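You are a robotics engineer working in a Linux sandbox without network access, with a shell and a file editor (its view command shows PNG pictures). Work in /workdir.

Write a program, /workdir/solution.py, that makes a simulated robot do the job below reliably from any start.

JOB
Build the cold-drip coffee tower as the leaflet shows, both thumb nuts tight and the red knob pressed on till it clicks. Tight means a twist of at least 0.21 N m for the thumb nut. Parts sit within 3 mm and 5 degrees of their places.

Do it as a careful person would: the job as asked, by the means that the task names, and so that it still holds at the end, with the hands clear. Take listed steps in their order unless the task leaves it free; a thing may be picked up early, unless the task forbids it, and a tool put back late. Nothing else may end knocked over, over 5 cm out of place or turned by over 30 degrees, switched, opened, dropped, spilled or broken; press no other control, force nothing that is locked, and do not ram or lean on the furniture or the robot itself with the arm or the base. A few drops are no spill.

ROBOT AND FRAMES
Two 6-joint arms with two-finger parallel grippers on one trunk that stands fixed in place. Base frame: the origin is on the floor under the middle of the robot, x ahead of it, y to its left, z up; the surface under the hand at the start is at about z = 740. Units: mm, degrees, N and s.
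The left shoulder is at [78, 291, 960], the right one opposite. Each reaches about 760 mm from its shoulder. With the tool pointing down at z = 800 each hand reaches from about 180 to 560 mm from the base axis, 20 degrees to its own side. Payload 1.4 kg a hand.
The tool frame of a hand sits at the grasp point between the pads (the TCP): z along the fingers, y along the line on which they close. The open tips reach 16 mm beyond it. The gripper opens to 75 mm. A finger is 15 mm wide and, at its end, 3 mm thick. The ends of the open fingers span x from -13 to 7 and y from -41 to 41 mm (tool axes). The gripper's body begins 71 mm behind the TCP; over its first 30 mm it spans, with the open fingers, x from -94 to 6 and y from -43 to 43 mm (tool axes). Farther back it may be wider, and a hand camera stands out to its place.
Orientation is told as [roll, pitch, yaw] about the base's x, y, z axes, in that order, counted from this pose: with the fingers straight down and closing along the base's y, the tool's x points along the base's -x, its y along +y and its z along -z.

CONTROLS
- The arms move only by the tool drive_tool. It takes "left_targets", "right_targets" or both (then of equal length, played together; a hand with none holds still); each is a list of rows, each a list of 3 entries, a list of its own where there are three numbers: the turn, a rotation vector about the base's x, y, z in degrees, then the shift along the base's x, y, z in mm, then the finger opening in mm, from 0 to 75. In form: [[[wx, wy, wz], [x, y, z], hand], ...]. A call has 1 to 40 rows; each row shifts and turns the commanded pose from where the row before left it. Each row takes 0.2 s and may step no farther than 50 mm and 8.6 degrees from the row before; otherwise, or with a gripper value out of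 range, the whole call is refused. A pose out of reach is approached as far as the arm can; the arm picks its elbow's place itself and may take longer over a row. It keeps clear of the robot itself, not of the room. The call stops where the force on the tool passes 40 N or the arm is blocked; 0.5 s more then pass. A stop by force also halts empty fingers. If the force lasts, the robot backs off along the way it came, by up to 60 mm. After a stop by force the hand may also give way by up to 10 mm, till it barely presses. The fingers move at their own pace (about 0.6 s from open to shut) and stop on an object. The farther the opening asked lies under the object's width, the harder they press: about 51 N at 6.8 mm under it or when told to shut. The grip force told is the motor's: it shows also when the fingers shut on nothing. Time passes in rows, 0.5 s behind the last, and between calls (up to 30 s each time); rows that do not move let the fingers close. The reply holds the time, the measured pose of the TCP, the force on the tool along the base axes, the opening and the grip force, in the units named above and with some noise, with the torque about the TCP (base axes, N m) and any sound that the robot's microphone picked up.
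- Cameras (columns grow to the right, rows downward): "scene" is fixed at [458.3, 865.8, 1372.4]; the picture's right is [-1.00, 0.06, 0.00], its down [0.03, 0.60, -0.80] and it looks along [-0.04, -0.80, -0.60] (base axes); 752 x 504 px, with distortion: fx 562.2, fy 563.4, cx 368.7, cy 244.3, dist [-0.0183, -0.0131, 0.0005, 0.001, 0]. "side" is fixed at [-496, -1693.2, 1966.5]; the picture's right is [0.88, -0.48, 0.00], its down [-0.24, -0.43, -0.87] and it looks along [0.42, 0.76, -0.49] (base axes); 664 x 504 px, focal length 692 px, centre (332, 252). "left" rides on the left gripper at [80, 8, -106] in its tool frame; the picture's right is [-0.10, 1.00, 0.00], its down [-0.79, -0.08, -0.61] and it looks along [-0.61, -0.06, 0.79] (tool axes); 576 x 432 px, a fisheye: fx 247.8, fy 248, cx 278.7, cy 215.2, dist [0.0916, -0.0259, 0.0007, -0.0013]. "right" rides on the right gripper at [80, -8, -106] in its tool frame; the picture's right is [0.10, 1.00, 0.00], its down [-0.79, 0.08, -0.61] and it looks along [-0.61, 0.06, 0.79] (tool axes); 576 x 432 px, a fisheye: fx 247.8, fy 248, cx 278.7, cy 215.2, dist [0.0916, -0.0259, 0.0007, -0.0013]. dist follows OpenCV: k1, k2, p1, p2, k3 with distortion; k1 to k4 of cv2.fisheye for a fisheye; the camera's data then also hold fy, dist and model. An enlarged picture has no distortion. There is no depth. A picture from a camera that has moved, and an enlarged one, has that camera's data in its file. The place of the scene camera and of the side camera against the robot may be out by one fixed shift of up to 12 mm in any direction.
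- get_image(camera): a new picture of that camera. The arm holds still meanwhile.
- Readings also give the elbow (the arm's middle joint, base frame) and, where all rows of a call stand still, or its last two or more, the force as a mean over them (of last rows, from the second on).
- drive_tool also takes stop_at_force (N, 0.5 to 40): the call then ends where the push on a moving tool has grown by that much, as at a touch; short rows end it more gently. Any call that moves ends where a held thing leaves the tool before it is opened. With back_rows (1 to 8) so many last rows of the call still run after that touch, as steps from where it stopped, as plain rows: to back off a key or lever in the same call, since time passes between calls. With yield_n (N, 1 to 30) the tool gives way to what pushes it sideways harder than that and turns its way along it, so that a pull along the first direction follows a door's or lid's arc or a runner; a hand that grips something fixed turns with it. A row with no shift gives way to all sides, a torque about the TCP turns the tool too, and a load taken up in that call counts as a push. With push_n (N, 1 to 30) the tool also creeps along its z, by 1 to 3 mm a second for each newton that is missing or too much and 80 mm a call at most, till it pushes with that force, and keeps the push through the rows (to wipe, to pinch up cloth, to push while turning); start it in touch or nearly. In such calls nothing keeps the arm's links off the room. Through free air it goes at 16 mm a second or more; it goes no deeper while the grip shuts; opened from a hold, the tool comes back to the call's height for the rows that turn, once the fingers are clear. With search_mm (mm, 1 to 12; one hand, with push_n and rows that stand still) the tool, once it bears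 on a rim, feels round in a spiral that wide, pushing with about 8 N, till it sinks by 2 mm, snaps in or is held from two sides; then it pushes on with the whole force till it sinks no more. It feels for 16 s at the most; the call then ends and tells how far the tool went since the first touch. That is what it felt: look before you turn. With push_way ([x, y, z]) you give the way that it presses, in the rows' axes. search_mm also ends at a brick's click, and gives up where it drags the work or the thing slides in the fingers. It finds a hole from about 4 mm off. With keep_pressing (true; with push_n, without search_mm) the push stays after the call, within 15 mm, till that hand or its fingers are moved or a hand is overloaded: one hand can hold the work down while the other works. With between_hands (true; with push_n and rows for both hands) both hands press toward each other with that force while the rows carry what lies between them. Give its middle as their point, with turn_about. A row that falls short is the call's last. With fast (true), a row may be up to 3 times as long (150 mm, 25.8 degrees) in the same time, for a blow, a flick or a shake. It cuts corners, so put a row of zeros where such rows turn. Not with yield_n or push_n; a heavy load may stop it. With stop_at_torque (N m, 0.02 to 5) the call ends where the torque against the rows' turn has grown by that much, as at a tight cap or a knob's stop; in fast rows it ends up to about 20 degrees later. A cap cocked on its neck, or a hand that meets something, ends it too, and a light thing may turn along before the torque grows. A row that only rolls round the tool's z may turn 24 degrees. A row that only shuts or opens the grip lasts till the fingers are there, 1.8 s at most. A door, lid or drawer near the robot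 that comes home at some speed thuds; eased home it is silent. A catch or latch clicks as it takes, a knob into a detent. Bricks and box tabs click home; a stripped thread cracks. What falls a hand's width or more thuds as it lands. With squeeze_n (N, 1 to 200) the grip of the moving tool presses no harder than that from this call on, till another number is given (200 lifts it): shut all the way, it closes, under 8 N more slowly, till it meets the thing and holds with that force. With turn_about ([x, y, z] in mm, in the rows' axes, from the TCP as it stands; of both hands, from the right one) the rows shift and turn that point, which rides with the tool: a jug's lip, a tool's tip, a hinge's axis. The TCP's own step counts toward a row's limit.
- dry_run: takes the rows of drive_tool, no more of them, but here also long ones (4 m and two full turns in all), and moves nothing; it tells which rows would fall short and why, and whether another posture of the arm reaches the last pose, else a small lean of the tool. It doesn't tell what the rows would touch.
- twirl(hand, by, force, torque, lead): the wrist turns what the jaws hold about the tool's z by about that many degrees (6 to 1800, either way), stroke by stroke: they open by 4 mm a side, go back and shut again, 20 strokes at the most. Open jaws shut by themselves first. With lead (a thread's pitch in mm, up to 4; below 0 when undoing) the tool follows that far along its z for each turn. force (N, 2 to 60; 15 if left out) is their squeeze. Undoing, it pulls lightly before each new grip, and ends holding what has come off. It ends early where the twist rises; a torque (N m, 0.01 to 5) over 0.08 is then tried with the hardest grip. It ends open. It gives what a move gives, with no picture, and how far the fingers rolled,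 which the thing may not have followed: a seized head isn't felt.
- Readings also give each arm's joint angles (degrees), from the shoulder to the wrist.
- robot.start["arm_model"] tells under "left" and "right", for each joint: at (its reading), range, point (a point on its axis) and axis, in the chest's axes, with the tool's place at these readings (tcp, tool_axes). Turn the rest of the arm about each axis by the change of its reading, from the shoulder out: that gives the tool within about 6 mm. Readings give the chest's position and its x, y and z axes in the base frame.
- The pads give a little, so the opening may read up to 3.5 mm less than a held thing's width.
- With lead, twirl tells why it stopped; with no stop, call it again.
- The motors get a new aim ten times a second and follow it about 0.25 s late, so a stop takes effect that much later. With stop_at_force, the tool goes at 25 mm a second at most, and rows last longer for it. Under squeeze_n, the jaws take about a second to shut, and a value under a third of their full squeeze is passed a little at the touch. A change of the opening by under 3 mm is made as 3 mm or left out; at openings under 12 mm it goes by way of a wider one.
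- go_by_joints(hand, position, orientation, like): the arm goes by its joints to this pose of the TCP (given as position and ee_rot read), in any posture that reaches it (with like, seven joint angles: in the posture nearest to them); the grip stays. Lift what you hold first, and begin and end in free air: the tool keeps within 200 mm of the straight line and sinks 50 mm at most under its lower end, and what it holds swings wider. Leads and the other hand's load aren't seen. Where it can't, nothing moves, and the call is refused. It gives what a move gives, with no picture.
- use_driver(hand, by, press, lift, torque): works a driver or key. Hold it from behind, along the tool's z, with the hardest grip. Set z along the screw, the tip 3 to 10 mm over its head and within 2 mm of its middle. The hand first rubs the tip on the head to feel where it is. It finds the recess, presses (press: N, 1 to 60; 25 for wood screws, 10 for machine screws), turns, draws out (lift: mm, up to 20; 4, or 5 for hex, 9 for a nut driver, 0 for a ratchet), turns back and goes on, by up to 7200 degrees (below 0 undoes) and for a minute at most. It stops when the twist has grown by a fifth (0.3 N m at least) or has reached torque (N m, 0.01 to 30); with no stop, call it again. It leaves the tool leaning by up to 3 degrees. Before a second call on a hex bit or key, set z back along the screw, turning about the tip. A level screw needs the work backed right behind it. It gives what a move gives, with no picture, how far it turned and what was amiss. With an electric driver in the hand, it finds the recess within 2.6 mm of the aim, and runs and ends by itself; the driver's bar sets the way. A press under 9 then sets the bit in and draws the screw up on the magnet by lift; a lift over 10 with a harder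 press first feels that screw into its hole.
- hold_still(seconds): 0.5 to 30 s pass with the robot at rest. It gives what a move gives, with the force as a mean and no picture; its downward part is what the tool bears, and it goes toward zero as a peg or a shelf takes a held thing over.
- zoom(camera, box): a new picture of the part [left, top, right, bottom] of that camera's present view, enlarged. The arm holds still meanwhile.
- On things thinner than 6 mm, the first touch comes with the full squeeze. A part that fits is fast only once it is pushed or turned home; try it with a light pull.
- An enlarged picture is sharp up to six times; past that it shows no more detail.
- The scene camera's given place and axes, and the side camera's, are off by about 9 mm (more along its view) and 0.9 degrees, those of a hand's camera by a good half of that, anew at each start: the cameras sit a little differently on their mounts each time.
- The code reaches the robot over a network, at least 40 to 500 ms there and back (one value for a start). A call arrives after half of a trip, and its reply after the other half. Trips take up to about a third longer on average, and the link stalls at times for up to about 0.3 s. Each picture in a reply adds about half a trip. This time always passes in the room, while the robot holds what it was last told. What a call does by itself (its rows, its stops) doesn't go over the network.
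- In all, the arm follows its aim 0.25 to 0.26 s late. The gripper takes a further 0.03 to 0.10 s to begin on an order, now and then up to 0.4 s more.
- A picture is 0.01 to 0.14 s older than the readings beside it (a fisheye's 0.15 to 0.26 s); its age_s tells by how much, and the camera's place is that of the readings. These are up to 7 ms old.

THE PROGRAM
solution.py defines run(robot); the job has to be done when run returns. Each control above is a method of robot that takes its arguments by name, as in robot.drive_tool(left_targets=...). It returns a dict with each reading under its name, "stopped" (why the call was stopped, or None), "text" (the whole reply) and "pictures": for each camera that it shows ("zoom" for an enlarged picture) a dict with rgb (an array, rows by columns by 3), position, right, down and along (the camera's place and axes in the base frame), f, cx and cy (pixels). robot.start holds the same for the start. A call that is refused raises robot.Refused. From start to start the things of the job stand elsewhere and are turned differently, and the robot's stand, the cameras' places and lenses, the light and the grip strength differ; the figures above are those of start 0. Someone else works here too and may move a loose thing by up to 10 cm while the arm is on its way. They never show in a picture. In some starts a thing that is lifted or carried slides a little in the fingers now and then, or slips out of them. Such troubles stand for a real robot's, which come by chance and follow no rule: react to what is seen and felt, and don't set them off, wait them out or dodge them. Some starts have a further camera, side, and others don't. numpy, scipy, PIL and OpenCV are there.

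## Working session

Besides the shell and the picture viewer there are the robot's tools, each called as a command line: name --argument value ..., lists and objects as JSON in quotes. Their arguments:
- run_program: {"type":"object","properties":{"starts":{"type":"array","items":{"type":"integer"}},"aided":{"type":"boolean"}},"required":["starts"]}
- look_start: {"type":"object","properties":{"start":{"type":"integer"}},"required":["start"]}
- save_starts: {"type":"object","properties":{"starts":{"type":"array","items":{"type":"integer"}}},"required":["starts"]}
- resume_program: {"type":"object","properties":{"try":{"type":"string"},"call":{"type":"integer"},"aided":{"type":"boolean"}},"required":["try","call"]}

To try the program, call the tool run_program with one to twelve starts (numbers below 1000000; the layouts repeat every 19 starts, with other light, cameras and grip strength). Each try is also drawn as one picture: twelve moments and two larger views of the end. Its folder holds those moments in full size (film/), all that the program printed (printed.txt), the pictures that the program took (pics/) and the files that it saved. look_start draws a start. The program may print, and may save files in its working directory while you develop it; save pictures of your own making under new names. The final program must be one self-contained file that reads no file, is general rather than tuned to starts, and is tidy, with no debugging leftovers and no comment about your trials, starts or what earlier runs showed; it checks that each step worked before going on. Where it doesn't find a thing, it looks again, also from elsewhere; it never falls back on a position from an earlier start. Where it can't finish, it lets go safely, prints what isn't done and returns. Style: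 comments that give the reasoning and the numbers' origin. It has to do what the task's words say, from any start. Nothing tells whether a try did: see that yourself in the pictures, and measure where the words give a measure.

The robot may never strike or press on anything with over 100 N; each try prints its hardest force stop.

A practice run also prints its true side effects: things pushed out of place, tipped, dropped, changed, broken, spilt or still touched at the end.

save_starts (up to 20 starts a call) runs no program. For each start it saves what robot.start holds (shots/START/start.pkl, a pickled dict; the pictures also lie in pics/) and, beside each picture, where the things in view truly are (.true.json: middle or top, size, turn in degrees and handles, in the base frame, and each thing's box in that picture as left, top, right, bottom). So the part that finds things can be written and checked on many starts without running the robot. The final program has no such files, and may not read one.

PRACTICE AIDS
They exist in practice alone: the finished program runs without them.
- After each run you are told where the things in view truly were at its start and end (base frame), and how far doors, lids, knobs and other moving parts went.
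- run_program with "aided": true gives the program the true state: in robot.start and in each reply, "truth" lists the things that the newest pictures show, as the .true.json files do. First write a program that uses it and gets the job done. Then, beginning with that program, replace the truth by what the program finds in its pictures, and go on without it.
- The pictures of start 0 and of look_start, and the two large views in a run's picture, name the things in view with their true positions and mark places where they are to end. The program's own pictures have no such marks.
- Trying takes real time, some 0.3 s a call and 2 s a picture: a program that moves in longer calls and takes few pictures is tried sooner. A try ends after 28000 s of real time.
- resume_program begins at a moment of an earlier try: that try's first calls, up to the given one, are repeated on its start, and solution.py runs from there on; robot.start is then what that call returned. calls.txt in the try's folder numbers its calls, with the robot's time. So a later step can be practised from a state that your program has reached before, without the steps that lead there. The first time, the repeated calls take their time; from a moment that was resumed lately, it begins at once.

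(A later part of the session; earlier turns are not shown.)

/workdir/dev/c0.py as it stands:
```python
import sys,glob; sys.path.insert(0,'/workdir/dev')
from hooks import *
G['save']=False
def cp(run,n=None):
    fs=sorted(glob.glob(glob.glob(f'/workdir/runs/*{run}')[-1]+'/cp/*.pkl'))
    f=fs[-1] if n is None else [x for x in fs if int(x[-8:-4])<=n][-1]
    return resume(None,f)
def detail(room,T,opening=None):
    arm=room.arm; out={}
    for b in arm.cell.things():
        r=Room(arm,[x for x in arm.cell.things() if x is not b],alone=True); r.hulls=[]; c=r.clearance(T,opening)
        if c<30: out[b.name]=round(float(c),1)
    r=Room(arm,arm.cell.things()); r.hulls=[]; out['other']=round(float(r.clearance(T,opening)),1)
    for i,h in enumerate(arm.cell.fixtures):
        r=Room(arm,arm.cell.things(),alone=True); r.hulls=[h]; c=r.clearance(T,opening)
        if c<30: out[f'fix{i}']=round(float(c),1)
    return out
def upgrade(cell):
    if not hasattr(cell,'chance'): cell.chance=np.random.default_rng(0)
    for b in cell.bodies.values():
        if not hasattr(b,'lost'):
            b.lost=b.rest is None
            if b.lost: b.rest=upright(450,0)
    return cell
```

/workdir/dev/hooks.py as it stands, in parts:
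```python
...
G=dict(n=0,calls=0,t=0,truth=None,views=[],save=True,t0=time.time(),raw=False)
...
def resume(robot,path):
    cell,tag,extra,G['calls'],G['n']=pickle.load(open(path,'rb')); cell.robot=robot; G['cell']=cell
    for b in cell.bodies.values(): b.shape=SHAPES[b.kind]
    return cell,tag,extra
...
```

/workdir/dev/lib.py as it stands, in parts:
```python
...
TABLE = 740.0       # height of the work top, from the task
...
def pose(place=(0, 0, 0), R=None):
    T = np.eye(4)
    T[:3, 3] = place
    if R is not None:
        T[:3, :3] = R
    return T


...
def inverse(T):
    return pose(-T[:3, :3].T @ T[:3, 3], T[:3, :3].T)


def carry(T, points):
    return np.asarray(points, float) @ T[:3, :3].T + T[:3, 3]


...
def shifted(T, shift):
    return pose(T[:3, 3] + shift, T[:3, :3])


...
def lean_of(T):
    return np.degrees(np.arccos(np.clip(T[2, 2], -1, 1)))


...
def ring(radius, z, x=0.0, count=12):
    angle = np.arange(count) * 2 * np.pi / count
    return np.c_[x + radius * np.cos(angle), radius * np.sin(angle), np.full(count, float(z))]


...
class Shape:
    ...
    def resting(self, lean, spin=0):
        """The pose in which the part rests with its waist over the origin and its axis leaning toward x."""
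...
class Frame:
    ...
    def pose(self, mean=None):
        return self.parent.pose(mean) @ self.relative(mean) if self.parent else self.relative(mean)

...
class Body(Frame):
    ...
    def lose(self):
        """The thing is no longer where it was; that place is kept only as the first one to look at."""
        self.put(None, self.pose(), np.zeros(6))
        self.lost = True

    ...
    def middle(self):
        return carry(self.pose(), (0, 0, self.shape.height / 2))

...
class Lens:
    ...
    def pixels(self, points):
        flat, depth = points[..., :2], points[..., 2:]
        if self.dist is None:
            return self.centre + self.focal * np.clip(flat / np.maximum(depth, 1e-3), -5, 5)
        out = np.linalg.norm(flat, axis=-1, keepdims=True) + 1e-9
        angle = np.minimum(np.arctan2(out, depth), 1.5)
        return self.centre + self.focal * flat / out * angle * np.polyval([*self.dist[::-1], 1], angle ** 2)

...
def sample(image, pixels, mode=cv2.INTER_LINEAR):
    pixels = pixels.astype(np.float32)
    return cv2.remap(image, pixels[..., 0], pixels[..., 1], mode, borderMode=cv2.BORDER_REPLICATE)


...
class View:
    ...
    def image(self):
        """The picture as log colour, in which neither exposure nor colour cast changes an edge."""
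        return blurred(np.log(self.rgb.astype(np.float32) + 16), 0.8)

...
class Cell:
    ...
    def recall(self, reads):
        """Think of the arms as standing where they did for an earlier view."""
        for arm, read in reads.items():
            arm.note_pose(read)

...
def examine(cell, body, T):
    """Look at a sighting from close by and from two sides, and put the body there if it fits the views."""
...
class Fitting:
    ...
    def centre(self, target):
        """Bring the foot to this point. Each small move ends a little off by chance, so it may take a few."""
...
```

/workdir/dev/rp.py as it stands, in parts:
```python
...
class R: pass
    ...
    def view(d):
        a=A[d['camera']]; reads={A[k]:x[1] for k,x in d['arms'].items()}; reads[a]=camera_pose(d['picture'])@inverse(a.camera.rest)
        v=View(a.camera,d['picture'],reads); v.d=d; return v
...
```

View /workdir/pics/m.png

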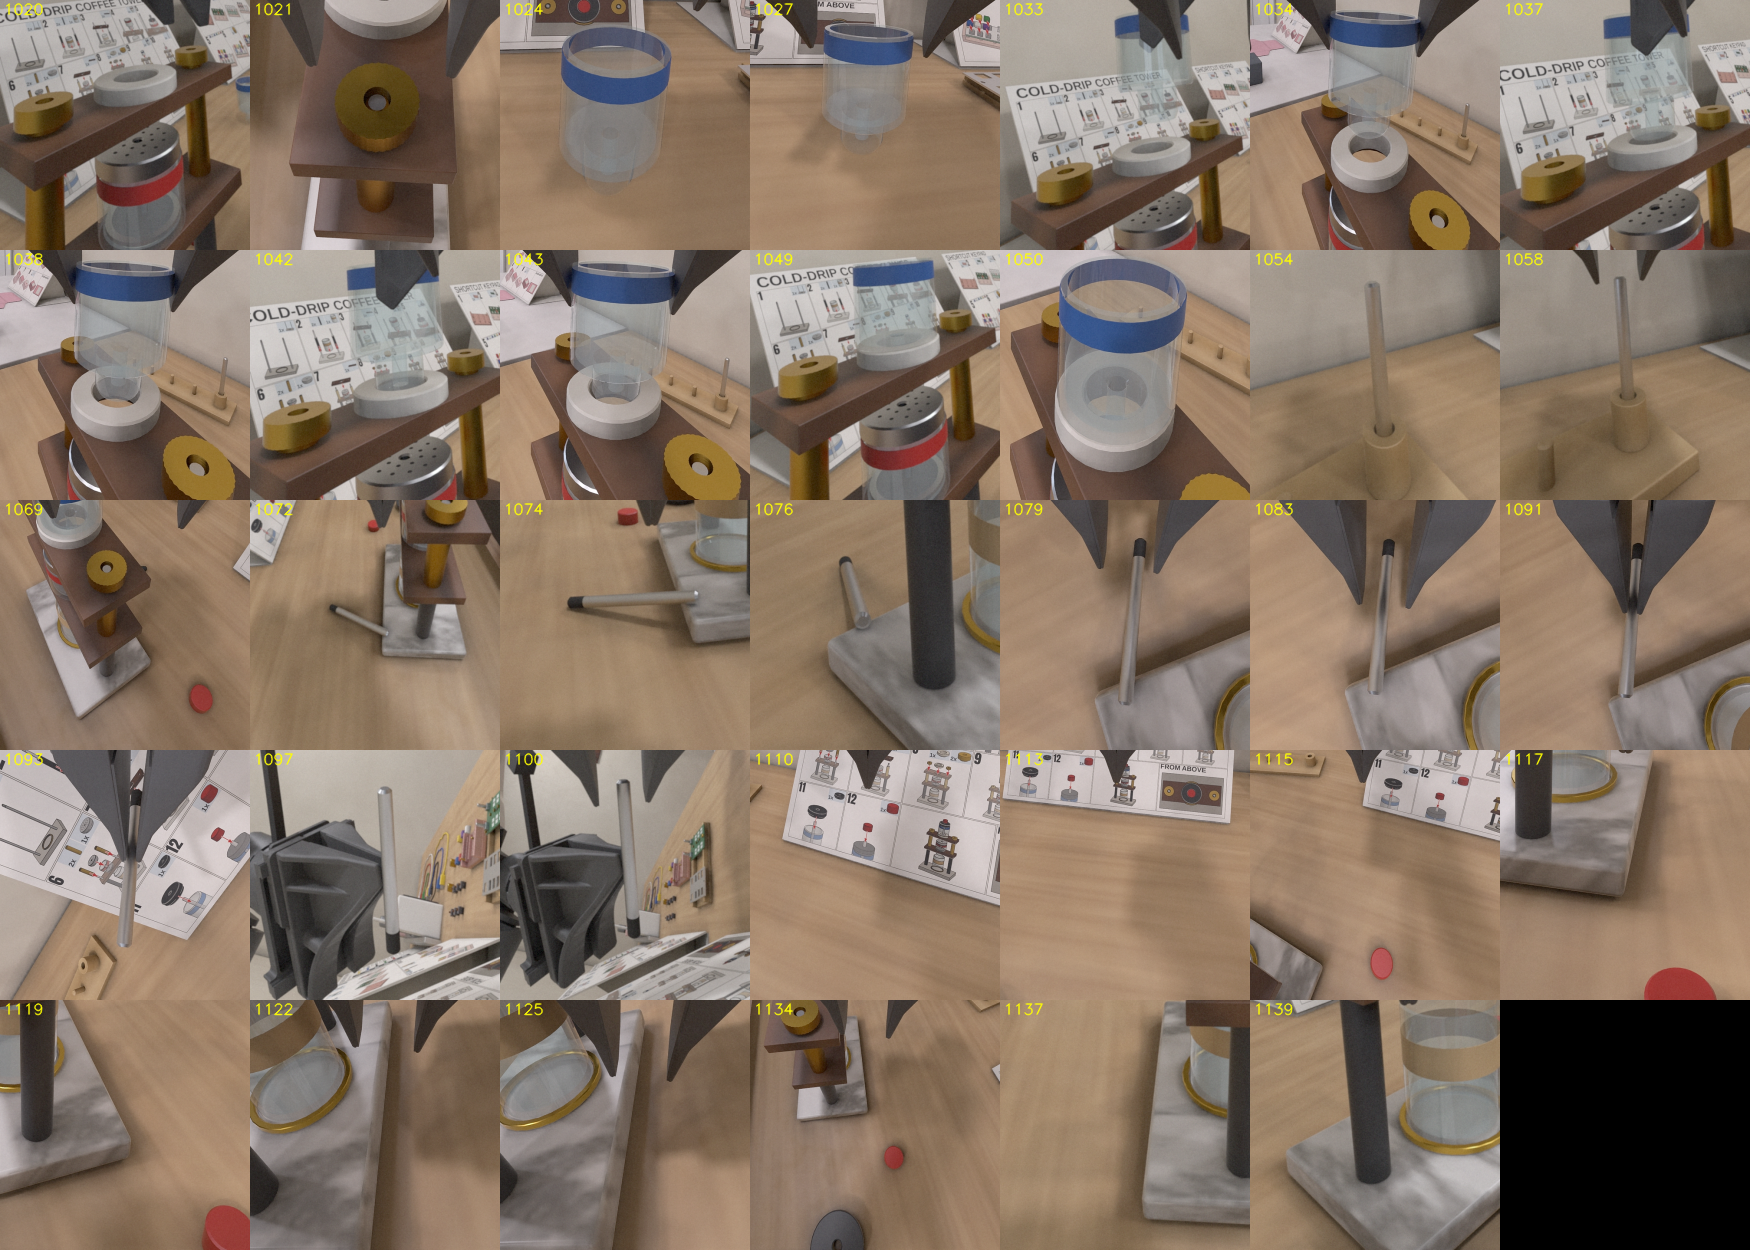

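```bash
cd /workdir; grep -h -B1 -E "SLIP" runs/0{3[5-9],4[0-9],50}_*/log.txt | grep -E "SLIP|STOPPED" | sed -E 's/truth.*//; s/; the commanded.*//' | cut -c1-140 | head -90; grep -n -B2 -A28 "^SIGNS" dev/src/45_search.py; grep -n -A14 "^def tint\|^def likeness\|^def wood_tint" dev/src/45_search.py
```

```text
[175 t312 r423] STOPPED drive_tool stopped in row 6 (left hand): the held thing left the tool
[175 t312 r423] SLIP long 1 [516.19 380.52 800.31] 0.0 
[505 t919 r1095] SLIP short 1 [409.46  25.29 935.42] 0.0 
[538 t988 r1160] SLIP short 1 [510.15 -50.84 832.79] 0.0 
[682 t1265 r1430] STOPPED drive_tool stopped in row 6 (left hand): the held thing left the tool
[682 t1265 r1430] SLIP shelf 2 [452.25  -5.58 770.14] 22.2 
[700 t1317 r1471] STOPPED drive_tool stopped in row 10 (left hand): the held thing left the tool
[700 t1317 r1471] SLIP shelf 2 [429.37  57.59 940.67] 8.0 
[191 t314 r511] SLIP long 1 [356.93 -14.67 959.27] 0.0 
[533 t849 r1089] STOPPED drive_tool stopped in row 8 (left hand): the held thing left the tool
[533 t849 r1089] SLIP mesh [409.49  13.35 870.25] 0.0 
[788 t1270 r1566] SLIP nut 1 [334.07 175.23 952.5 ] 1.1 
[247 t374 r663] SLIP carafe [ 478.8  -318.74  838.49] 8.0 
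[1136 t1897 r2585] STOPPED drive_tool stopped in row 8 (left hand): the held thing left the tool
[1136 t1897 r2585] SLIP reservoir [ 304.27 -261.61  785.02] 27.0 
[542 t980 r1124] SLIP collar [383.58 -14.34 968.97] 14.0 
[612 t1116 r1272] SLIP nut 1 [306.82  86.96 974.72] 0.0 
[121 t211 r372] STOPPED drive_tool stopped in row 6 (left hand): the held thing left the tool
[121 t211 r372] SLIP long 2 [560.74 303.11 796.34] 0.0 
[1349 t2613 r3186] SLIP knob [ 344.39  -93.88 1048.39] 0.0 
[486 t853 r982] STOPPED drive_tool stopped in row 6 (left hand): the held thing left the tool
[486 t853 r982] SLIP shelf 2 [550.42 109.61 767.87] 6.8 
[1079 t2047 r2514] STOPPED drive_tool stopped in row 8 (right hand): the held thing left the tool
[1079 t2047 r2514] SLIP lid [452.4  -13.62 905.1 ] 17.4 
[251 t401 r394] SLIP long 1 [311.4  -55.39 982.85] 0.0 
[970 t1728 r2335] STOPPED drive_tool stopped in row 6 (right hand): the held thing left the tool
[970 t1728 r2335] SLIP reservoir [ 457.01 -167.85  782.91] 1.9 
[1079 t1912 r2516] SLIP lid [445.88  65.58 943.79] 15.0 
[1019 t1317 r1610] SLIP shelf 1 [441.48 117.27 810.6 ] 15.2 
[92 t165 r330] STOPPED drive_tool stopped in row 12 (left hand): the held thing left the tool
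[92 t165 r330] SLIP lid [372.41 300.04 859.05] 27.2 
[780 t1606 r2050] STOPPED drive_tool stopped in row 4 (left hand): the held thing left the tool
[780 t1606 r2050] SLIP nut 2 [418.34 -19.52 750.56] 20.9 
[1029 t2193 r2870] STOPPED drive_tool stopped in row 5 (left hand): the held thing left the tool
[1029 t2193 r2870] SLIP valve [527.75 230.67 790.15] 0.0 
[539 t1049 r1174] SLIP short 1 [346.25 -38.39 960.5 ] 0.0 
[725 t1434 r1650] STOPPED drive_tool stopped in row 6 (left hand): the held thing left the tool
[725 t1434 r1650] SLIP nut 1 [300.85 330.64 772.73] 0.0 
[434 t714 r833] SLIP short 2 [297.24  61.87 989.95] 9.8 
[139 t251 r582] STOPPED drive_tool stopped in row 4 (right hand): the held thing left the tool
[139 t251 r582] SLIP short 1 [ 419.35 -120.53  757.18] 0.0 
[197 t447 r497] STOPPED drive_tool stopped in row 28 (right hand): the held thing left the tool
[197 t447 r497] SLIP reservoir [ 481.28 -102.04  794.47] 22.9 
[71 t127 r145] STOPPED drive_tool stopped in row 5 (left hand): the held thing left the tool
[71 t127 r145] SLIP nut 2 [328.71   2.52 790.2 ] 0.0 
[250 t466 r649] STOPPED drive_tool stopped in row 17 (right hand): the held thing left the tool
[250 t466 r649] SLIP long 1 [ 374.93 -157.55  824.15] 0.0 
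[134 t276 r433] STOPPED drive_tool stopped in row 6 (right hand): the held thing left the tool
[134 t276 r433] SLIP disc [ 227.43 -218.41  771.4 ] 35.4 
[71 t150 r386] STOPPED drive_tool stopped in row 12 (right hand): the held thing left the tool
[71 t150 r386] SLIP disc [ 513.22 -323.47  873.52] 0.0 
[112 t271 r505] STOPPED drive_tool stopped in row 23 (right hand): the held thing left the tool
[112 t271 r505] SLIP carafe [499.25 -84.13 815.37] 31.7 
[203 t524 r749] STOPPED drive_tool stopped in row 6 (right hand): the held thing left the tool
[203 t524 r749] SLIP nut 1 [ 465.58 -200.26  792.88] 0.0 
[113 t239 r494] STOPPED drive_tool stopped in row 6 (left hand): the held thing left the tool
[113 t239 r494] SLIP nut 1 [572.17 167.46 769.84] 9.3 
[1031 t2124 r2733] STOPPED drive_tool stopped in row 9 (right hand): the held thing left the tool
[1031 t2124 r2733] SLIP reservoir [ 489.72 -245.09  859.43] 1.4 
[1053 t2183 r2790] STOPPED drive_tool stopped in row 5 (right hand): the held thing left the tool
[1053 t2183 r2790] SLIP reservoir [ 461.84 -116.43  769.94] 2.0 
6-# Per kind: circles (radius, height); rings on which its colour is sampled; that colour as log
7-# brightness, red over green and green over blue, each against the wooden top; and its spread.
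8:SIGNS = {
9-    "base": ([(32.5, 20), (29.6, 20)], [(24, 18), (42, 18)], (0.2, -0.16, -0.2), (0.3, 0.08, 0.1)),
10-    "shelf": ([(19.7, 12)], [(24, 12)], (-0.43, 0.05, -0.08), (0.25, 0.08, 0.1)),
11-    "long": ([(9, 110)], [(2, 42), (2, 78)], (-0.88, -0.14, -0.24), (0.3, 0.1, 0.12)),
12-    "short": ([(9, 80)], [(2, 28), (2, 64)], (-0.62, 0.17, 0.8), (0.35, 0.12, 0.3)),
13-    "carafe": ([(28.1, 39), (28.1, 57.5), (27, 74)], [(28, 50)], (-0.08, -0.04, -0.03), (0.25, 0.07, 0.08)),
14-    "cup": ([(28.4, 54), (28.4, 64)], [(28, 58)], (-0.2, 0.18, -0.11), (0.3, 0.17, 0.08)),
15-    "reservoir": ([(28.4, 64), (28.4, 76)], [(28, 70)], (-0.15, -0.23, -0.36), (0.3, 0.13, 0.18)),
16-    "mesh": ([(24, 3), (20, 3), (6.3, 28)], [(15, 3)], (-0.2, -0.18, -0.24), (0.25, 0.08, 0.1)),
17-    "disc": ([(27.5, 16), (3.5, 16)], [(23, 16), (7, 16)], (0.03, -0.14, -0.19), (0.3, 0.08, 0.1)),
18-    "collar": ([(27.5, 16), (15.5, 16)], [(22, 16)], (0.28, -0.15, -0.18), (0.3, 0.08, 0.1)),
19-    "lid": ([(27.5, 16), (5.3, 16)], [(22, 16), (12, 16)], (-0.57, -0.19, -0.23), (0.25, 0.08, 0.1)),
20-    "nut": ([(14, 12), (4.5, 12)], [(10, 12)], (-0.25, 0.05, 0.5), (0.35, 0.08, 0.2)),
21-    "knob": ([(12, 12)], [(7, 12)], (-0.35, 0.55, -0.25), (0.3, 0.25, 0.12)),
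22-    "valve": ([], [(1, 40), (1, 80)], (-0.15, -0.17, -0.22), (0.35, 0.1, 0.12)),
23-}
24-LYING_CARAFE = ([], [(10, 20)], (0.4, -0.18, -0.2), (0.35, 0.08, 0.1))
25-WHITE = ((0.25, -0.16, -0.2), (0.3, 0.08, 0.1))
26-
27-
28-def tint(colour):
29-    return np.stack([colour.mean(axis=-1), colour[..., 0] - colour[..., 1], colour[..., 1] - colour[..., 2]], axis=-1)
30-
31-
32-def wood_tint(view):
33-    """The tint of the top, which is the one large warm area; or None if it hardly shows."""
34-    tints = tint(view.image()[::6, ::6]).reshape(-1, 3)
35-    wood = tints[np.abs(tints[:, 1] + tints[:, 2] - 0.55) < 0.27]
36-    return np.median(wood, axis=0) if len(wood) > 50 else None
28:def tint(colour):
29-    return np.stack([colour.mean(axis=-1), colour[..., 0] - colour[..., 1], colour[..., 1] - colour[..., 2]], axis=-1)
30-
31-
32:def wood_tint(view):
33-    """The tint of the top, which is the one large warm area; or None if it hardly shows."""
34-    tints = tint(view.image()[::6, ::6]).reshape(-1, 3)
35-    wood = tints[np.abs(tints[:, 1] + tints[:, 2] - 0.55) < 0.27]
36-    return np.median(wood, axis=0) if len(wood) > 50 else None
37-
38-
39:def likeness(tints, expected, spread):
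40-    return np.exp(-0.5 * (((tints - expected) / spread) ** 2).mean(axis=-1))
41-
42-
43-class Search:
44-    """Scores from 0 to 1, over a grid on the table, for kinds of part standing there."""
45-
46-    STEP = 1.5
47-
48-    def __init__(self, kinds, x0=140, x1=780, y0=-660, y1=660):
49-        self.grid = np.stack(np.meshgrid(np.arange(x0, x1, self.STEP), np.arange(y0, y1, self.STEP)), axis=-1)
50-        # Per kind, over the views: the best score, the sum of scores and their number.
51-        self.tallies = {kind: np.zeros((3, *self.grid.shape[:2]), np.float16) for kind in (*kinds, "paper")}
52-        self.views = []
53-
```

```bash
cd /workdir; sed -n '/^def fallen_grips/,/^def stance/p;/^def second_holds/,$p' dev/src/70_plan.py | head -120; ls runs/*/cp/*.examine | wc -l; grep -l "examine valve" runs/*/log.txt
```

```text
def fallen_grips(body):
    """Grips across the waist of a part that lies or stands on its head, with the fingertips 7 mm past its middle."""
    waist, lean = body.shape.waist, body.posture()
    middle = carry(body.shape.resting(lean), (0, 0, waist.middle))[2]
    return grips((*ANY_TILT, 32, 55), max(middle - 7, 1), TIPS, 2 * waist.radius, (0, 0), None if lean == 180 else 0)


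Plan = collections.namedtuple("Plan", "score arm grip take give")       # take and give are headings
STANDOFF = pose((0, 0, -105))       # from so far back along its fingers one hand closes in on the other


def gaping(grip):
    """The opening with which to come down over a part: 9 mm a side, where the gripper has as much."""
    return min(OPEN, grip.width + 18)


def stance(room, grip, part, rise, opening, headings=None):
def second_holds(grip, in_hand, body):
    """How the other hand can take a part that is held so: as score, grip and its tool pose in the part's axes."""
    holds, own = [], hand_balls(grip.width, 6)
    for (rank, other), spin in itertools.product(enumerate(usual_grips(body)), range(0, 360, 15)):
        hold = other.tool(np.eye(4), spin)
        T, gaps = in_hand @ hold, [8]
        # The other hand comes in open, and this one leaves open, each along its own fingers.
        for coming, leaving in ((0, 0), (12, 0), (30, 0), (60, 0), (0, 1), (0, 12), (0, 30)):
            between_hands = inverse(T @ pose((0, 0, -coming))) @ pose((0, 0, -leaving))
            balls = carry_balls(between_hands, hand_balls(grip.width + 8, 6) if leaving else own)
            gaps.append(hand_gap(other.width if leaving else gaping(other), balls))
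            if gaps[-1] < 2:
                break
        else:
            holds.append((min(gaps) - 0.2 * rank, other, hold))
    return sorted(holds, key=lambda each: -each[0])[:25]


def meeting(giver):
    """A low place over free ground for both hands to meet, or None.

    It is told by the giver's tool pose, the taker's grip and its hold.
    """
    cell, body, taker = giver.cell, giver.held, giver.cell.other(giver)
    holds, options = second_holds(giver.grip, body.relative(), body), []
    # Only about one in 200 of these places, headings, tilts and rolls suits both arms.
    draws = cell.chance.uniform((340, -250, 850, -120, 0, -120), (570, 250, 1080, 15, 115, 120), (3000, 6))
    for x, y, z, heading, tilt, roll in draws:
        T = pose((x, y, z), attitude(giver.sign * heading, tilt) @ rot((0, 0, roll)))
        leeway = giver.leeway(giver.solve(T))
        if leeway > 10 and tower_gap(cell.site, T[:2, 3]) > 40:
            for score, grip, hold in holds:
                least = min(leeway, taker.leeway(taker.chain.angles(T @ body.relative() @ hold)[0]))
                if least > 12:
                    options.append((score - 60 / least - z / 60, T, grip, hold))
    for _, T, grip, hold in sorted(options, key=lambda option: -option[0]):
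        taking = T @ body.relative() @ hold
        rooms = [Room(arm, [body], alone=True) for arm in (giver, taker)]
        rooms[0].balls = np.vstack([rooms[0].balls, taker.chain.balls(taker.chain.angles(taking)[0])])
        if all(room.rate([at, at @ STANDOFF]) > 15 for room, at in zip(rooms, (T, taking))):
            room, waiting = rooms[1], taking @ STANDOFF
            room.balls = np.vstack([room.balls, giver.balls(T), body.balls(T @ body.relative())])
            if room.clearance(waiting) > 6 and room.route(taker.solve(waiting), 18):
                return T, grip, hold
    return None


def tower_gap(site, points):
    """How far points of the table lie outside the ground that the tower and the low hands round it need."""
    return slab_distance((190, 150), site, points + (20, 0))


def free_spots(cell, body, near, avoid):
    """Poses on the top with room for the body and the fingers round it, roomy ones by the point near first.

    None is on the tower's ground, or within 20 mm of the base at a pose in avoid.
    """
    grid = np.stack(np.meshgrid(np.arange(240, 581, 20.0), np.arange(-460, 461, 20.0)), axis=-1).reshape(-1, 2)
    others = [other for other in cell.things()
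              if other is not body and other.parent is None and other.kind != "leaflet"]
    spots = []
    for yaw in (90, 60, 120, 30, 150, 0) if body.shape.slab else (0,):
        points = grid[:, None] + carry(upright(0, 0, yaw), body.shape.balls[:, :3])[:, :2]
        room = np.min([other.distance(points).min(axis=1) for other in others], axis=0)
        free = (room > 14) & (tower_gap(cell.site, points) > 10).all(axis=1) & cell.on_top(points, 20).all(axis=1)
        for T in avoid:
            free &= (slab_distance(SHAPES["base"].slab, T, points) > 20).all(axis=1)
        cost = np.linalg.norm((grid - near) / (1, 1.5), axis=1) - 3 * np.minimum(room, 45)
        spots += [(cost[i], upright(*grid[i], yaw)) for i in np.flatnonzero(free)]
    return [T for _, T in sorted(spots, key=lambda spot: spot[0])]


def fetch_plan(planner, avoid, finish):
    """A plan and a goal to bring the body to a free spot; finish, if given, has to find a plan from there."""
    start, rated = planner.body.pose(), []
    near = (420, 0 if finish else np.clip(start[1, 3], -200, 200))
    for order, goal in enumerate(free_spots(planner.cell, planner.body, near, avoid)[:300]):
        onward = finish(goal) if finish else Plan(0, *[None] * 4)
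        plan = onward and planner.best(start, goal)
        if plan:
            rated.append((plan.score + onward.score - 0.1 * order, plan, goal))
            if len(rated) == 8:
                break
    return max(rated, key=lambda each: each[0], default=(0, None, None))[1:]


def base_way(cell):
    """Poses that take the base to its site, turning it early or late so as to meet the fewest parts.

    Returns them, and the parts that have to give way first.
    """
    start, options = cell.bodies["base"].pose(), []
    turn = wrapped(yaw_of(cell.site) - yaw_of(start), 180)
    share = np.linspace(0, 1, int(max(gap(start, cell.site)[0] / 8, abs(turn) / 3)) + 2)
    for first, last in ((0, 1), (0.4, 1), (0, 0.6), (0.8, 1)):
        way = [upright(*(start + s * (cell.site - start))[:2, 3],
                       yaw_of(start) + turn * np.clip((s - first) / (last - first), 0, 1)) for s in share]
        cost, parts = 0, []
        for body in cell.things():
            if body.parent is None and body.kind != "base":
                points = carry(body.pose(), np.linspace((0, -210, 0), (0, 210, 0)) if body.kind == "leaflet"
                               else body.shape.balls[:, :3])[:, :2]
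                gaps = [slab_distance(SHAPES["base"].slab, T, points).min() for T in way]
1049
runs/031_start3/log.txt
runs/043_start32/log.txt
```

```bash
cd /workdir/dev; grep -h -A3 -E "pick up valve" ../runs/*/log.txt | head -0; for f in ../runs/0{31,43,45,46,47,48,49,50}_*/log.txt; do grep -h -E "closed [0-9]\.[0-9] " $f; done | awk '{print $5}' | sort | uniq -c | tr '\n' ' '; echo; grep -n -E "pick up valve|found valve|meeting|closed [0-9]\." ../runs/031_start3/log.txt ../runs/043_start32/log.txt | cut -c1-170 | tail -20
cat > q28.py <<'E'
from c0 import *
import glob,sys
G['verbose']=0; lib.log=lambda *a:None
def contrast(cell,view,body):
    cell.recall(view.reads)
    T=inverse(view.camera.pose())@body.pose()
    P=np.array([ring(2.5,z) for z in (3,8,30,45,60,75,90)])
    px=view.lens.pixels(carry(T,P)); b=sample(view.image(),px).mean(axis=2); d=b.min(axis=1)
    return round(float(np.median(d[2:])-d[:2].min()),2), round(float(np.median(b[2:])-d[:2].min()),2)
fs=[f for r in sys.argv[1].split(',') for f in sorted(glob.glob(f'/workdir/runs/{r}*/cp/*.examine'))][::int(sys.argv[2])]
n=0
for f in fs:
    try: cell,tag,(body,views,centre,truth)=resume(None,f)
    except Exception as e: print(f,'bad',e); continue
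    if len(views)<2: continue
    v=cell.bodies['valve']; true=body is v
    if not true:
        if not v.lost and np.linalg.norm((v.middle()-centre)[:2])<120: continue
        body.lose()
    it=iter(views); lib.look=lambda *a,**k: next(it)
    def lk(*a,**k):
        w=next(it); cell.recall(w.reads); return w
    lib.look=lk; n+=1
    ok=lib.examine(cell,v,shifted(v.shape.resting(90),(*centre[:2],TABLE)))
    if ok or true: print(f[14:],'TRUE' if true else body.name,ok,v.middle().round(),round(lean_of(v.pose())),[contrast(cell,w,v) for w in views],[t['centre'] for t in truth or [] if t['name']=='valve rod'] if true else '',flush=True)
print(n)
E
(PYTHONPATH=.:$PYTHONPATH timeout 400 python3 q28.py 043_start32,031_start3 1 > /tmp/a.txt 2>&1 & PYTHONPATH=.:$PYTHONPATH timeout 200 python3 q28.py 050_start98,050_start95 3 > /tmp/b.txt 2>&1; wait); cat /tmp/a.txt /tmp/b.txt | cut -c1-200
```

```text
      3 0.0       2 6.6       7 6.7       9 6.8       3 7.0 
../runs/031_start3/log.txt:60:[110 t217 r285] meeting [ 529.44 -136.45 1015.95] [  6.19  24.74 117.41 -59.41 -54.22 -64.04] Grip(tilt=24, tip=19, pad=(1.5, 0, 12), width=
../runs/031_start3/log.txt:94:[164 t344 r408] meeting [ 530.13  120.39 1008.96] [ 26.56  57.41  41.02  -0.57 -75.84  -9.88] Grip(tilt=50, tip=73, pad=(-3, 0, 3), width=18
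../runs/031_start3/log.txt:463:[441 t1062 r1373] closed 6.8 [ 0.08 -0.28 -0.77  0.03 -0.39 -0.36]
../runs/031_start3/log.txt:470:[450 t1095 r1420] found valve [ 350.17 -241.28  745.44] 89 truth [([355.0, -238.0, 744.0], -58.0, 90)] base [([457.0, -13.0, 852.0], -141.0
../runs/031_start3/log.txt:471:[450 t1095 r1420] pick up valve right Grip(tilt=5, tip=1, pad=(1.5, 0, 12), width=7.6, offset=(0, 0), turn=0) 32.13311961118137
../runs/031_start3/log.txt:477:[460 t1114 r1442] closed 6.8 [-1.04 -0.36 -0.03  0.27 -1.29 -0.03]
../runs/031_start3/log.txt:478:[461 t1117 r1448] meeting [ 512.09 -120.95  922.78] [  6.52  24.89 106.98 -14.07 -59.18 -46.74] Grip(tilt=35, tip=77, pad=(-1, 0, 7), width
../runs/031_start3/log.txt:485:[477 t1150 r1497] closed 6.8 [ 0.44 -4.06  2.37  0.4   0.11 -0.75]
../runs/043_start32/log.txt:1560:[1028 t2191 r2869] closed 6.7 [ 0.56 -0.11  0.04 -0.03 -0.68 -0.39]
../runs/043_start32/log.txt:1600:[1053 t2257 r2921] found valve [533.08 231.37 798.55] 0 truth [([521.0, 228.0, 799.0], -76.0, 0)] base [([289.0, 6.0, 852.0], 84.0, 0)]
../runs/043_start32/log.txt:1607:[1065 t2279 r2943] closed 6.8 [ 0.26 -0.   -0.15 -0.03 -0.66  0.33]
Traceback (most recent call last):
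  File "/workdir/dev/q28.py", line 24, in <module>
    ok=lib.examine(cell,v,shifted(v.shape.resting(90),(*centre[:2],TABLE)))
  File "/workdir/dev/lib.py", line 2062, in examine
    found = sightings(cell, body, view, centre, 30, 1.5)
  File "/workdir/dev/lib.py", line 2005, in sightings
    back, wood, places = inverse(view.camera.pose()), wood_tint(view), grounds(cell, body, view, centre, reach, pitch)
                                                      ~~~~~~~~~^^^^^^
  File "/workdir/dev/lib.py", line 834, in wood_tint
    tints = tint(view.image()[::6, ::6]).reshape(-1, 3)
                 ~~~~~~~~~~^^
TypeError: 'numpy.ndarray' object is not callable
050_start98/cp/0816.examine nut 1 True [219.  45. 734.] 100 [(0.05, 0.8), (0.09, 0.8)] 
050_start98/cp/1038.examine nut 1 True [581. 327. 735.] 99 [(-0.15, 0.14), (-0.25, -0.1)] 
050_start98/cp/1066.examine nut 1 True [294.  88. 762.] 90 [(0.72, 0.74), (0.08, 0.15)] 
050_start98/cp/1303.examine nut 1 True [577. 331. 743.] 90 [(0.01, 0.13), (-0.04, 0.25)] 
050_start98/cp/1317.examine nut 1 True [295.  88. 764.] 88 [(-0.2, -0.13), (0.01, 0.03)] 
26
```

```bash
cd /workdir; cmp solution.py dev/sol_v2.py && echo same; wc -l solution.py; ls dev/src; diff -rq dev/src dev/src_v2
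```

```text
same
2891 solution.py
00_head.py
10_geometry.py
20_shapes.py
30_chain.py
40_vision.py
45_search.py
50_arm.py
60_room.py
65_survey.py
70_plan.py
72_looking.py
75_hands.py
80_tower.py
```

```bash
cd /workdir; cat dev/src/72_looking.py
```

```text
# ---------------------------------------------------------------------------
# Getting about, and looking
# ---------------------------------------------------------------------------

def park(arm):
    """Take the arm high up on its own side."""
    for margin in (18, 8):
        for x, y, z in ((290, 400, 1040), (260, 450, 1050), (380, 420, 1060), (300, 300, 1100)):
            place = np.array([x, arm.sign * y, z])
            T = pose(place, attitude(arm.bearing(place), 30))
            if gap(arm.pose(), T)[0] < 30 or (Room(arm).rate([T]) > 15 and arm.cell.travel(arm, T, margin)):
                return


def bring(arm, T, *later):
    """Take the arm to T, slowly if the way is narrow. The other arm makes way for that, and for the later poses."""
    other = arm.cell.other(arm)
    if min(ball_gap(arm.balls(each), other.balls()) for each in (T, *later)) < 15:
        park(other)
    if not arm.cell.travel(arm, T):
        park(other)
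        if not any(arm.cell.travel(arm, T, margin) for margin in (18, 10, 5)):
            raise Trouble(f"the {arm.side} arm finds no way")


def watch(arm, points, busy=(), first=None, distances=(210, 280, 360), dips=(12, 28, 45), blocked=1):
    """Take the arm to where its camera has a clear view of the points. Returns whether it got there.

    The other hand will pass through the busy poses. A camera tells little along its line of sight,
    so if a first one looks from a given place, this one should look across that line. At most the
    share blocked of the points may be hidden.
    """
    cell, target = arm.cell, points.mean(axis=0)
    worker, room = cell.other(arm), Room(arm)
    room.balls = np.vstack([room.balls] + [worker.balls(T) for T in busy])
    poses = [arm.vantage(target, arm.bearing(target) + turn, dip, distance)
             for turn in range(-60, 61, 15) for dip in dips for distance in distances]
    here, options = arm.pose(), []
    for T in [here] * bool(busy) + poses:
        camera = T @ arm.camera.relative()
        eye, angles = camera[:3, 3], arm.solve(T)
        # The fingers fill the view from 30 degrees off the tool's z on.
        local = (target - eye) @ T[:3, :3]
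        if arm.leeway(angles) > 6 and -0.5 < local[0] / local[2] < 0.1 and abs(local[1]) < 0.4 * local[2]:
            along = 1 if first is None else unit((target - first)[:2]) @ unit((target - eye)[:2])
            score = 5 * np.sqrt(1.001 - along ** 2) - np.linalg.norm(target - eye) / 70 - abs(angles[4]) / 60
            hidden = cell.hidden(points, eye, arm, planned=True).mean()
            options += [(score - 10 * hidden + 0.7 * (T is here), T)] * bool(hidden <= blocked)
    options = (T for _, T in sorted(options, key=lambda option: -option[0]) if room.clearance(T) > 14)
    options = list(itertools.islice(options, 4))
    return any(T is here or cell.travel(arm, T, margin) for margin in (18, 9) for T in options)


def look(cell, points, **ranges):
    """An enlarged view of the points by the nearer hand, or else by the other; None if neither gets one."""
    for arm in sorted(cell.arms, key=lambda arm: -arm.sign * points[:, 1].mean()):
        park(cell.other(arm))
        if watch(arm, points, blocked=0.6, **ranges):
            return cell.closeup(arm, points)
    return None


def confirm(arm, body, doubt=3):
    """Measure afresh a thing that the hand is close to. Returns False if it is not about there."""
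    doubts = [functools.partial(body.root().doubt, shift, shift / 2) for shift in (doubt, 10)]
    return arm.cell.remeasure(arm.cell.closeup(arm, body.bounds(15)), body, doubts, 0.55)


def measure_held(view, body, doubt):
    """Measure a held part. Carrying lets it slide in the fingers by some millimetres and degrees at times."""
    doubts = [functools.partial(body.doubt_grip, shift, 1.5 * shift) for shift in (doubt, 5, 10)]
    return body.parent.cell.remeasure(view, body, doubts, 0.42)


def grounds(cell, body, view, centre, reach, pitch):
    """A grid of the points round the centre on which the body could rest in sight: on the top, or on a slab."""
    line = np.arange(-reach, reach + 1, pitch)
    grid = centre[:2] + np.stack(np.meshgrid(line, line), axis=-1).reshape(-1, 2)
    others = [other for other in cell.things() if other is not body and other.kind != "leaflet"]
    free = np.all([other.distance(grid) > 0 for other in others if not other.shape.slab], axis=0)
    free &= cell.on_top(grid, 8)        # the top's edge and the floor's planks would pass for a lying rod
    if body.kind != "leaflet":      # nothing gets on or behind the leaflet, whose pictures pass for many things
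        ahead, aside = ((grid - cell.bodies["leaflet"].pose()[:2, 3]) @ cell.bodies["leaflet"].pose()[:2, :2]).T
        free &= (ahead < 5) | (np.abs(aside) > 210)
    layers = [(free & (other.distance(grid) == 0), other.pose()[2, 3] + other.shape.slab[2])
              for other in others if other.shape.slab]
    layers.append((free & ~np.any([mask for mask, _ in layers], axis=0), TABLE))
    points = np.vstack([np.pad(grid[mask], ((0, 0), (0, 1)), constant_values=z) for mask, z in layers])
    camera, tops = view.camera.pose(), points + (0, 0, min(body.shape.height, 2 * body.shape.radius) - 1)
    shown = view.lens.shows(carry(inverse(camera), points), 12)
    return points[shown & ~cell.hidden(tops, camera[:3, 3], view.camera.parent, body)]


def blank_known(cell, view):
    """Wipe from the view the edges within 4 mm of those of the known things, which could pass for a lost one.

    The leaflet's print is only dimmed, as a part may show in front of it.
    """
    back, weights = inverse(view.camera.pose()), np.ones(view.field.shape[:2], np.float32)

    def paint(T, points, radius, weight):
        points = carry(back @ T, points)
        for point in points[view.lens.shows(points, -20)]:
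            size = int(radius * view.lens.focal[0] / np.linalg.norm(point))
            cv2.circle(weights, view.lens.pixels(point).astype(int), size, weight, -1)

    foot = np.linspace((0, -210, 0), (0, 210, 0), 60)
    face = [foot + (x, 0, z) for x, z in np.linspace((0, 0), LEAFLET_TOP, 42)]
    paint(cell.bodies["leaflet"].pose(), np.vstack(face), 6, 0.5)
    paint(cell.bodies["leaflet"].pose(), foot, 8, 0)
    for body in cell.things():
        paint(body.pose(), body.shape.edges(inverse(back @ body.pose())[:3, 3], 3)[0], 4, 0)
    view.field *= weights[..., None]


def sightings(cell, body, view, centre, reach, pitch, slanted=False):
    """For each way in which the body can rest, its two likeliest poses near the centre: as score and pose, best first.

    The score is the agreement of its edges with the picture's, times the likeness of its colour.
    """
    shape = body.shape
    back, wood, places = inverse(view.camera.pose()), wood_tint(view), grounds(cell, body, view, centre, reach, pitch)
    if wood is None or len(places) == 0:
        return []
    origins, tints = carry(back, places).astype(np.float32)[:, None], tint(view.image()) - wood
    blur = 0.7 * pitch * view.lens.focal[0] / np.linalg.norm(carry(back, centre))

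    def drawn(T, points):
        return view.lens.pixels(origins + (carry(T, points) @ back[:3, :3].T).astype(np.float32))

    def rate(T):
        seen = back @ shifted(T, (*centre[:2], TABLE))
        _, rings, colour, spread = LYING_CARAFE if shape.shown(T) is SHAPES["carafe"].lying else SIGNS[body.kind]
        marks = np.vstack([ring(*each, count=8) for each in rings])
        points, ways = shape.shown(T).edges(inverse(seen)[:3, 3], 3 + shape.extent / 10)
        scores = np.maximum(view.agreement(drawn(T, points), view.draw(seen, points, ways)[1], blur), 0).mean(axis=1)
        # Light falls differently on a fallen part, so its colour may stray farther than the signs allow.
        scores *= likeness(sample(tints, drawn(T, marks)).mean(axis=1), colour, 1.5 * np.array(spread))
        if body.kind == "valve":        # only its black tip tells which way round it lies
            foot, top = sample(tints, drawn(T, [(0, 0, 6), (0, 0, 92)]))[..., 0].T
            scores *= 1 + np.clip(top - foot, -0.3, 0.3)
        return scores

    found = []
    for lean, spin in shape.slants if slanted else [(lean, 0) for lean in shape.leans]:
        span = 180 if (shape.slab or body.kind in ("long", "short")) and not slanted else 360
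        yaws = np.arange(0, span, min(100 * pitch / shape.extent, 15)) if lean % 180 or shape.slab else (0,)
        poses = [upright(0, 0, yaw, 0) @ shape.resting(lean, spin) for yaw in yaws]
        scores = np.array([rate(T) for T in poses])
        for _ in range(2):
            turn, place = np.unravel_index(scores.argmax(), scores.shape)
            found.append((scores[turn, place], shifted(poses[turn], places[place])))
            # From one side, a part on a slab looks much like one on the top behind it, so each level gets its turn.
            scores[:, np.linalg.norm((places - places[place]) * (1, 1, 5), axis=1) < 30] = 0
    return sorted(found, key=lambda each: -each[0])


def slanting(body):
    return min(abs(lean - lean_of(body.pose())) for lean in body.shape.leans) > 0.5


def suppose(body, T, shift):
    """Put the body at a sighting, with doubts that reach half way to the next lean that was tried."""
    body.put(None, T, np.zeros(6))
    body.doubt(shift, *((2 * shift, 3, 6) if slanting(body) else
                        (2 * shift, 1.5, 4) if body.fallen() else (shift, 0.3, 0.3)))


def examine(cell, body, T):
    """Look at a sighting from close by and from two sides, and put the body there if it fits the views."""
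    suppose(body, T, 3)
    centre, points, views, poses, eye = body.middle(), body.bounds(25), [], [], None
    others = [other for other in cell.things() if other is not body and other.kind != "leaflet"]
    propped = body.name in STEPS and any(other.distance(centre[:2]) < body.shape.extent for other in others)
    for _ in range(2):
        view = look(cell, points, first=eye, distances=(230, 280, 340), dips=(32, 45))
        if view:
            eye = view.camera.pose()[:3, 3]
            found = sightings(cell, body, view, centre, 30, 1.5)
            found += sightings(cell, body, view, centre, 30, 2.5, slanted=True)[:5] if propped else []
            poses += [T for score, T in found if score > 0.12]
            views.append(view)
    checkpoint(cell, 'examine', (body, views, centre))  # dev
    # A lying part's boldest piece looks the same either way round, so it is also tried end for end about that.
    poses += [nudged(T, (0, 0, 2 * body.shape.tubes[0].middle, 180, 0, 0)) for T in poses if round(lean_of(T)) == 90]
    poses = [T for T in poses if all(gap(other.pose(), T)[0] > 16 for other in others if other.kind == body.kind)]

    def rating(T):
        """Of two poses that both fit, the one that explains more edges is the true one.

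        A slant needs something to lean on, and has to fit better, as it is freer.
        """
        suppose(body, T, 2.5)
        if slanting(body) and all(ball_gap(body.balls(), other.balls()) > 10 for other in others):
            return 0
        fits = [cell.compare(view, body) for view in views]
        log('examine', body.name, T[:3, 3], round(lean_of(T)), [fit and (round(fit.quality, 2), fit.count, round(fit.share, 1), round(fit.surprise, 1)) for fit in fits])
        if not all(fit and fit.share > 0.4 and fit.surprise < 4 for fit in fits):
            return 0
        count = sum(fit.count for fit in fits)
        quality = sum(fit.count * fit.quality for fit in fits) / count - 0.06 * slanting(body)
        return count * (quality - 0.5) * (quality > 0.6)

    reads = {arm: arm.read for arm in cell.arms}
    best, T = max(((rating(T), T) for T in poses), key=lambda each: each[0], default=(0, T))
    suppose(body, T, 2.5)
    seen = best > 0 and any([cell.measure(view, body, least=0.55) for view in views])
    cell.recall(reads)
    if not seen:
        body.lose()
    return seen


def seek(cell, body):
    """Look for a lost thing round its last known place, from two sides, and then all over the top.

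    Clear sightings are examined at once, and faint ones when nothing better has turned up.
    """
    last, pending, tried = body.pose()[:2, 3], [], []
    spots = [np.array([x, y]) for x in (290, 480, 650) for y in (-490, -300, -100, 100, 300, 490)]
    spots = sorted((spot for spot in spots if cell.on_top(spot, -90)), key=lambda spot: np.linalg.norm(spot - last))
    for count, spot in enumerate([last, last, *spots]):
        centre = np.r_[spot, TABLE + body.shape.height / 2]
        view = look(cell, ring(140, 0) + centre, distances=(330, 400), dips=(45, 55) if count % 2 else (60, 70))
        checkpoint(cell, 'seek', (body, view, centre))  # dev
        if view:
            blank_known(cell, view)
            pending = sorted(pending + sightings(cell, body, view, centre, 130, 3), key=lambda each: -each[0])
        least = 0.12 if count in (1, len(spots) + 1) else 0.22
        for score, T in pending[:4 * (count + 1)]:
            middle = carry(T, (0, 0, body.shape.height / 2))
            if score > least and all(np.linalg.norm((middle - place)[:2]) > 22 for place in tried):
                log('sighting', body.name, T[:3, 3], round(lean_of(T)), round(score, 2))
                tried.append(middle)
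                if examine(cell, body, T):
                    log('found', body.name, body.middle(), round(lean_of(body.pose())))
                    return
    raise Trouble(f"the {body} is not to be found")
```

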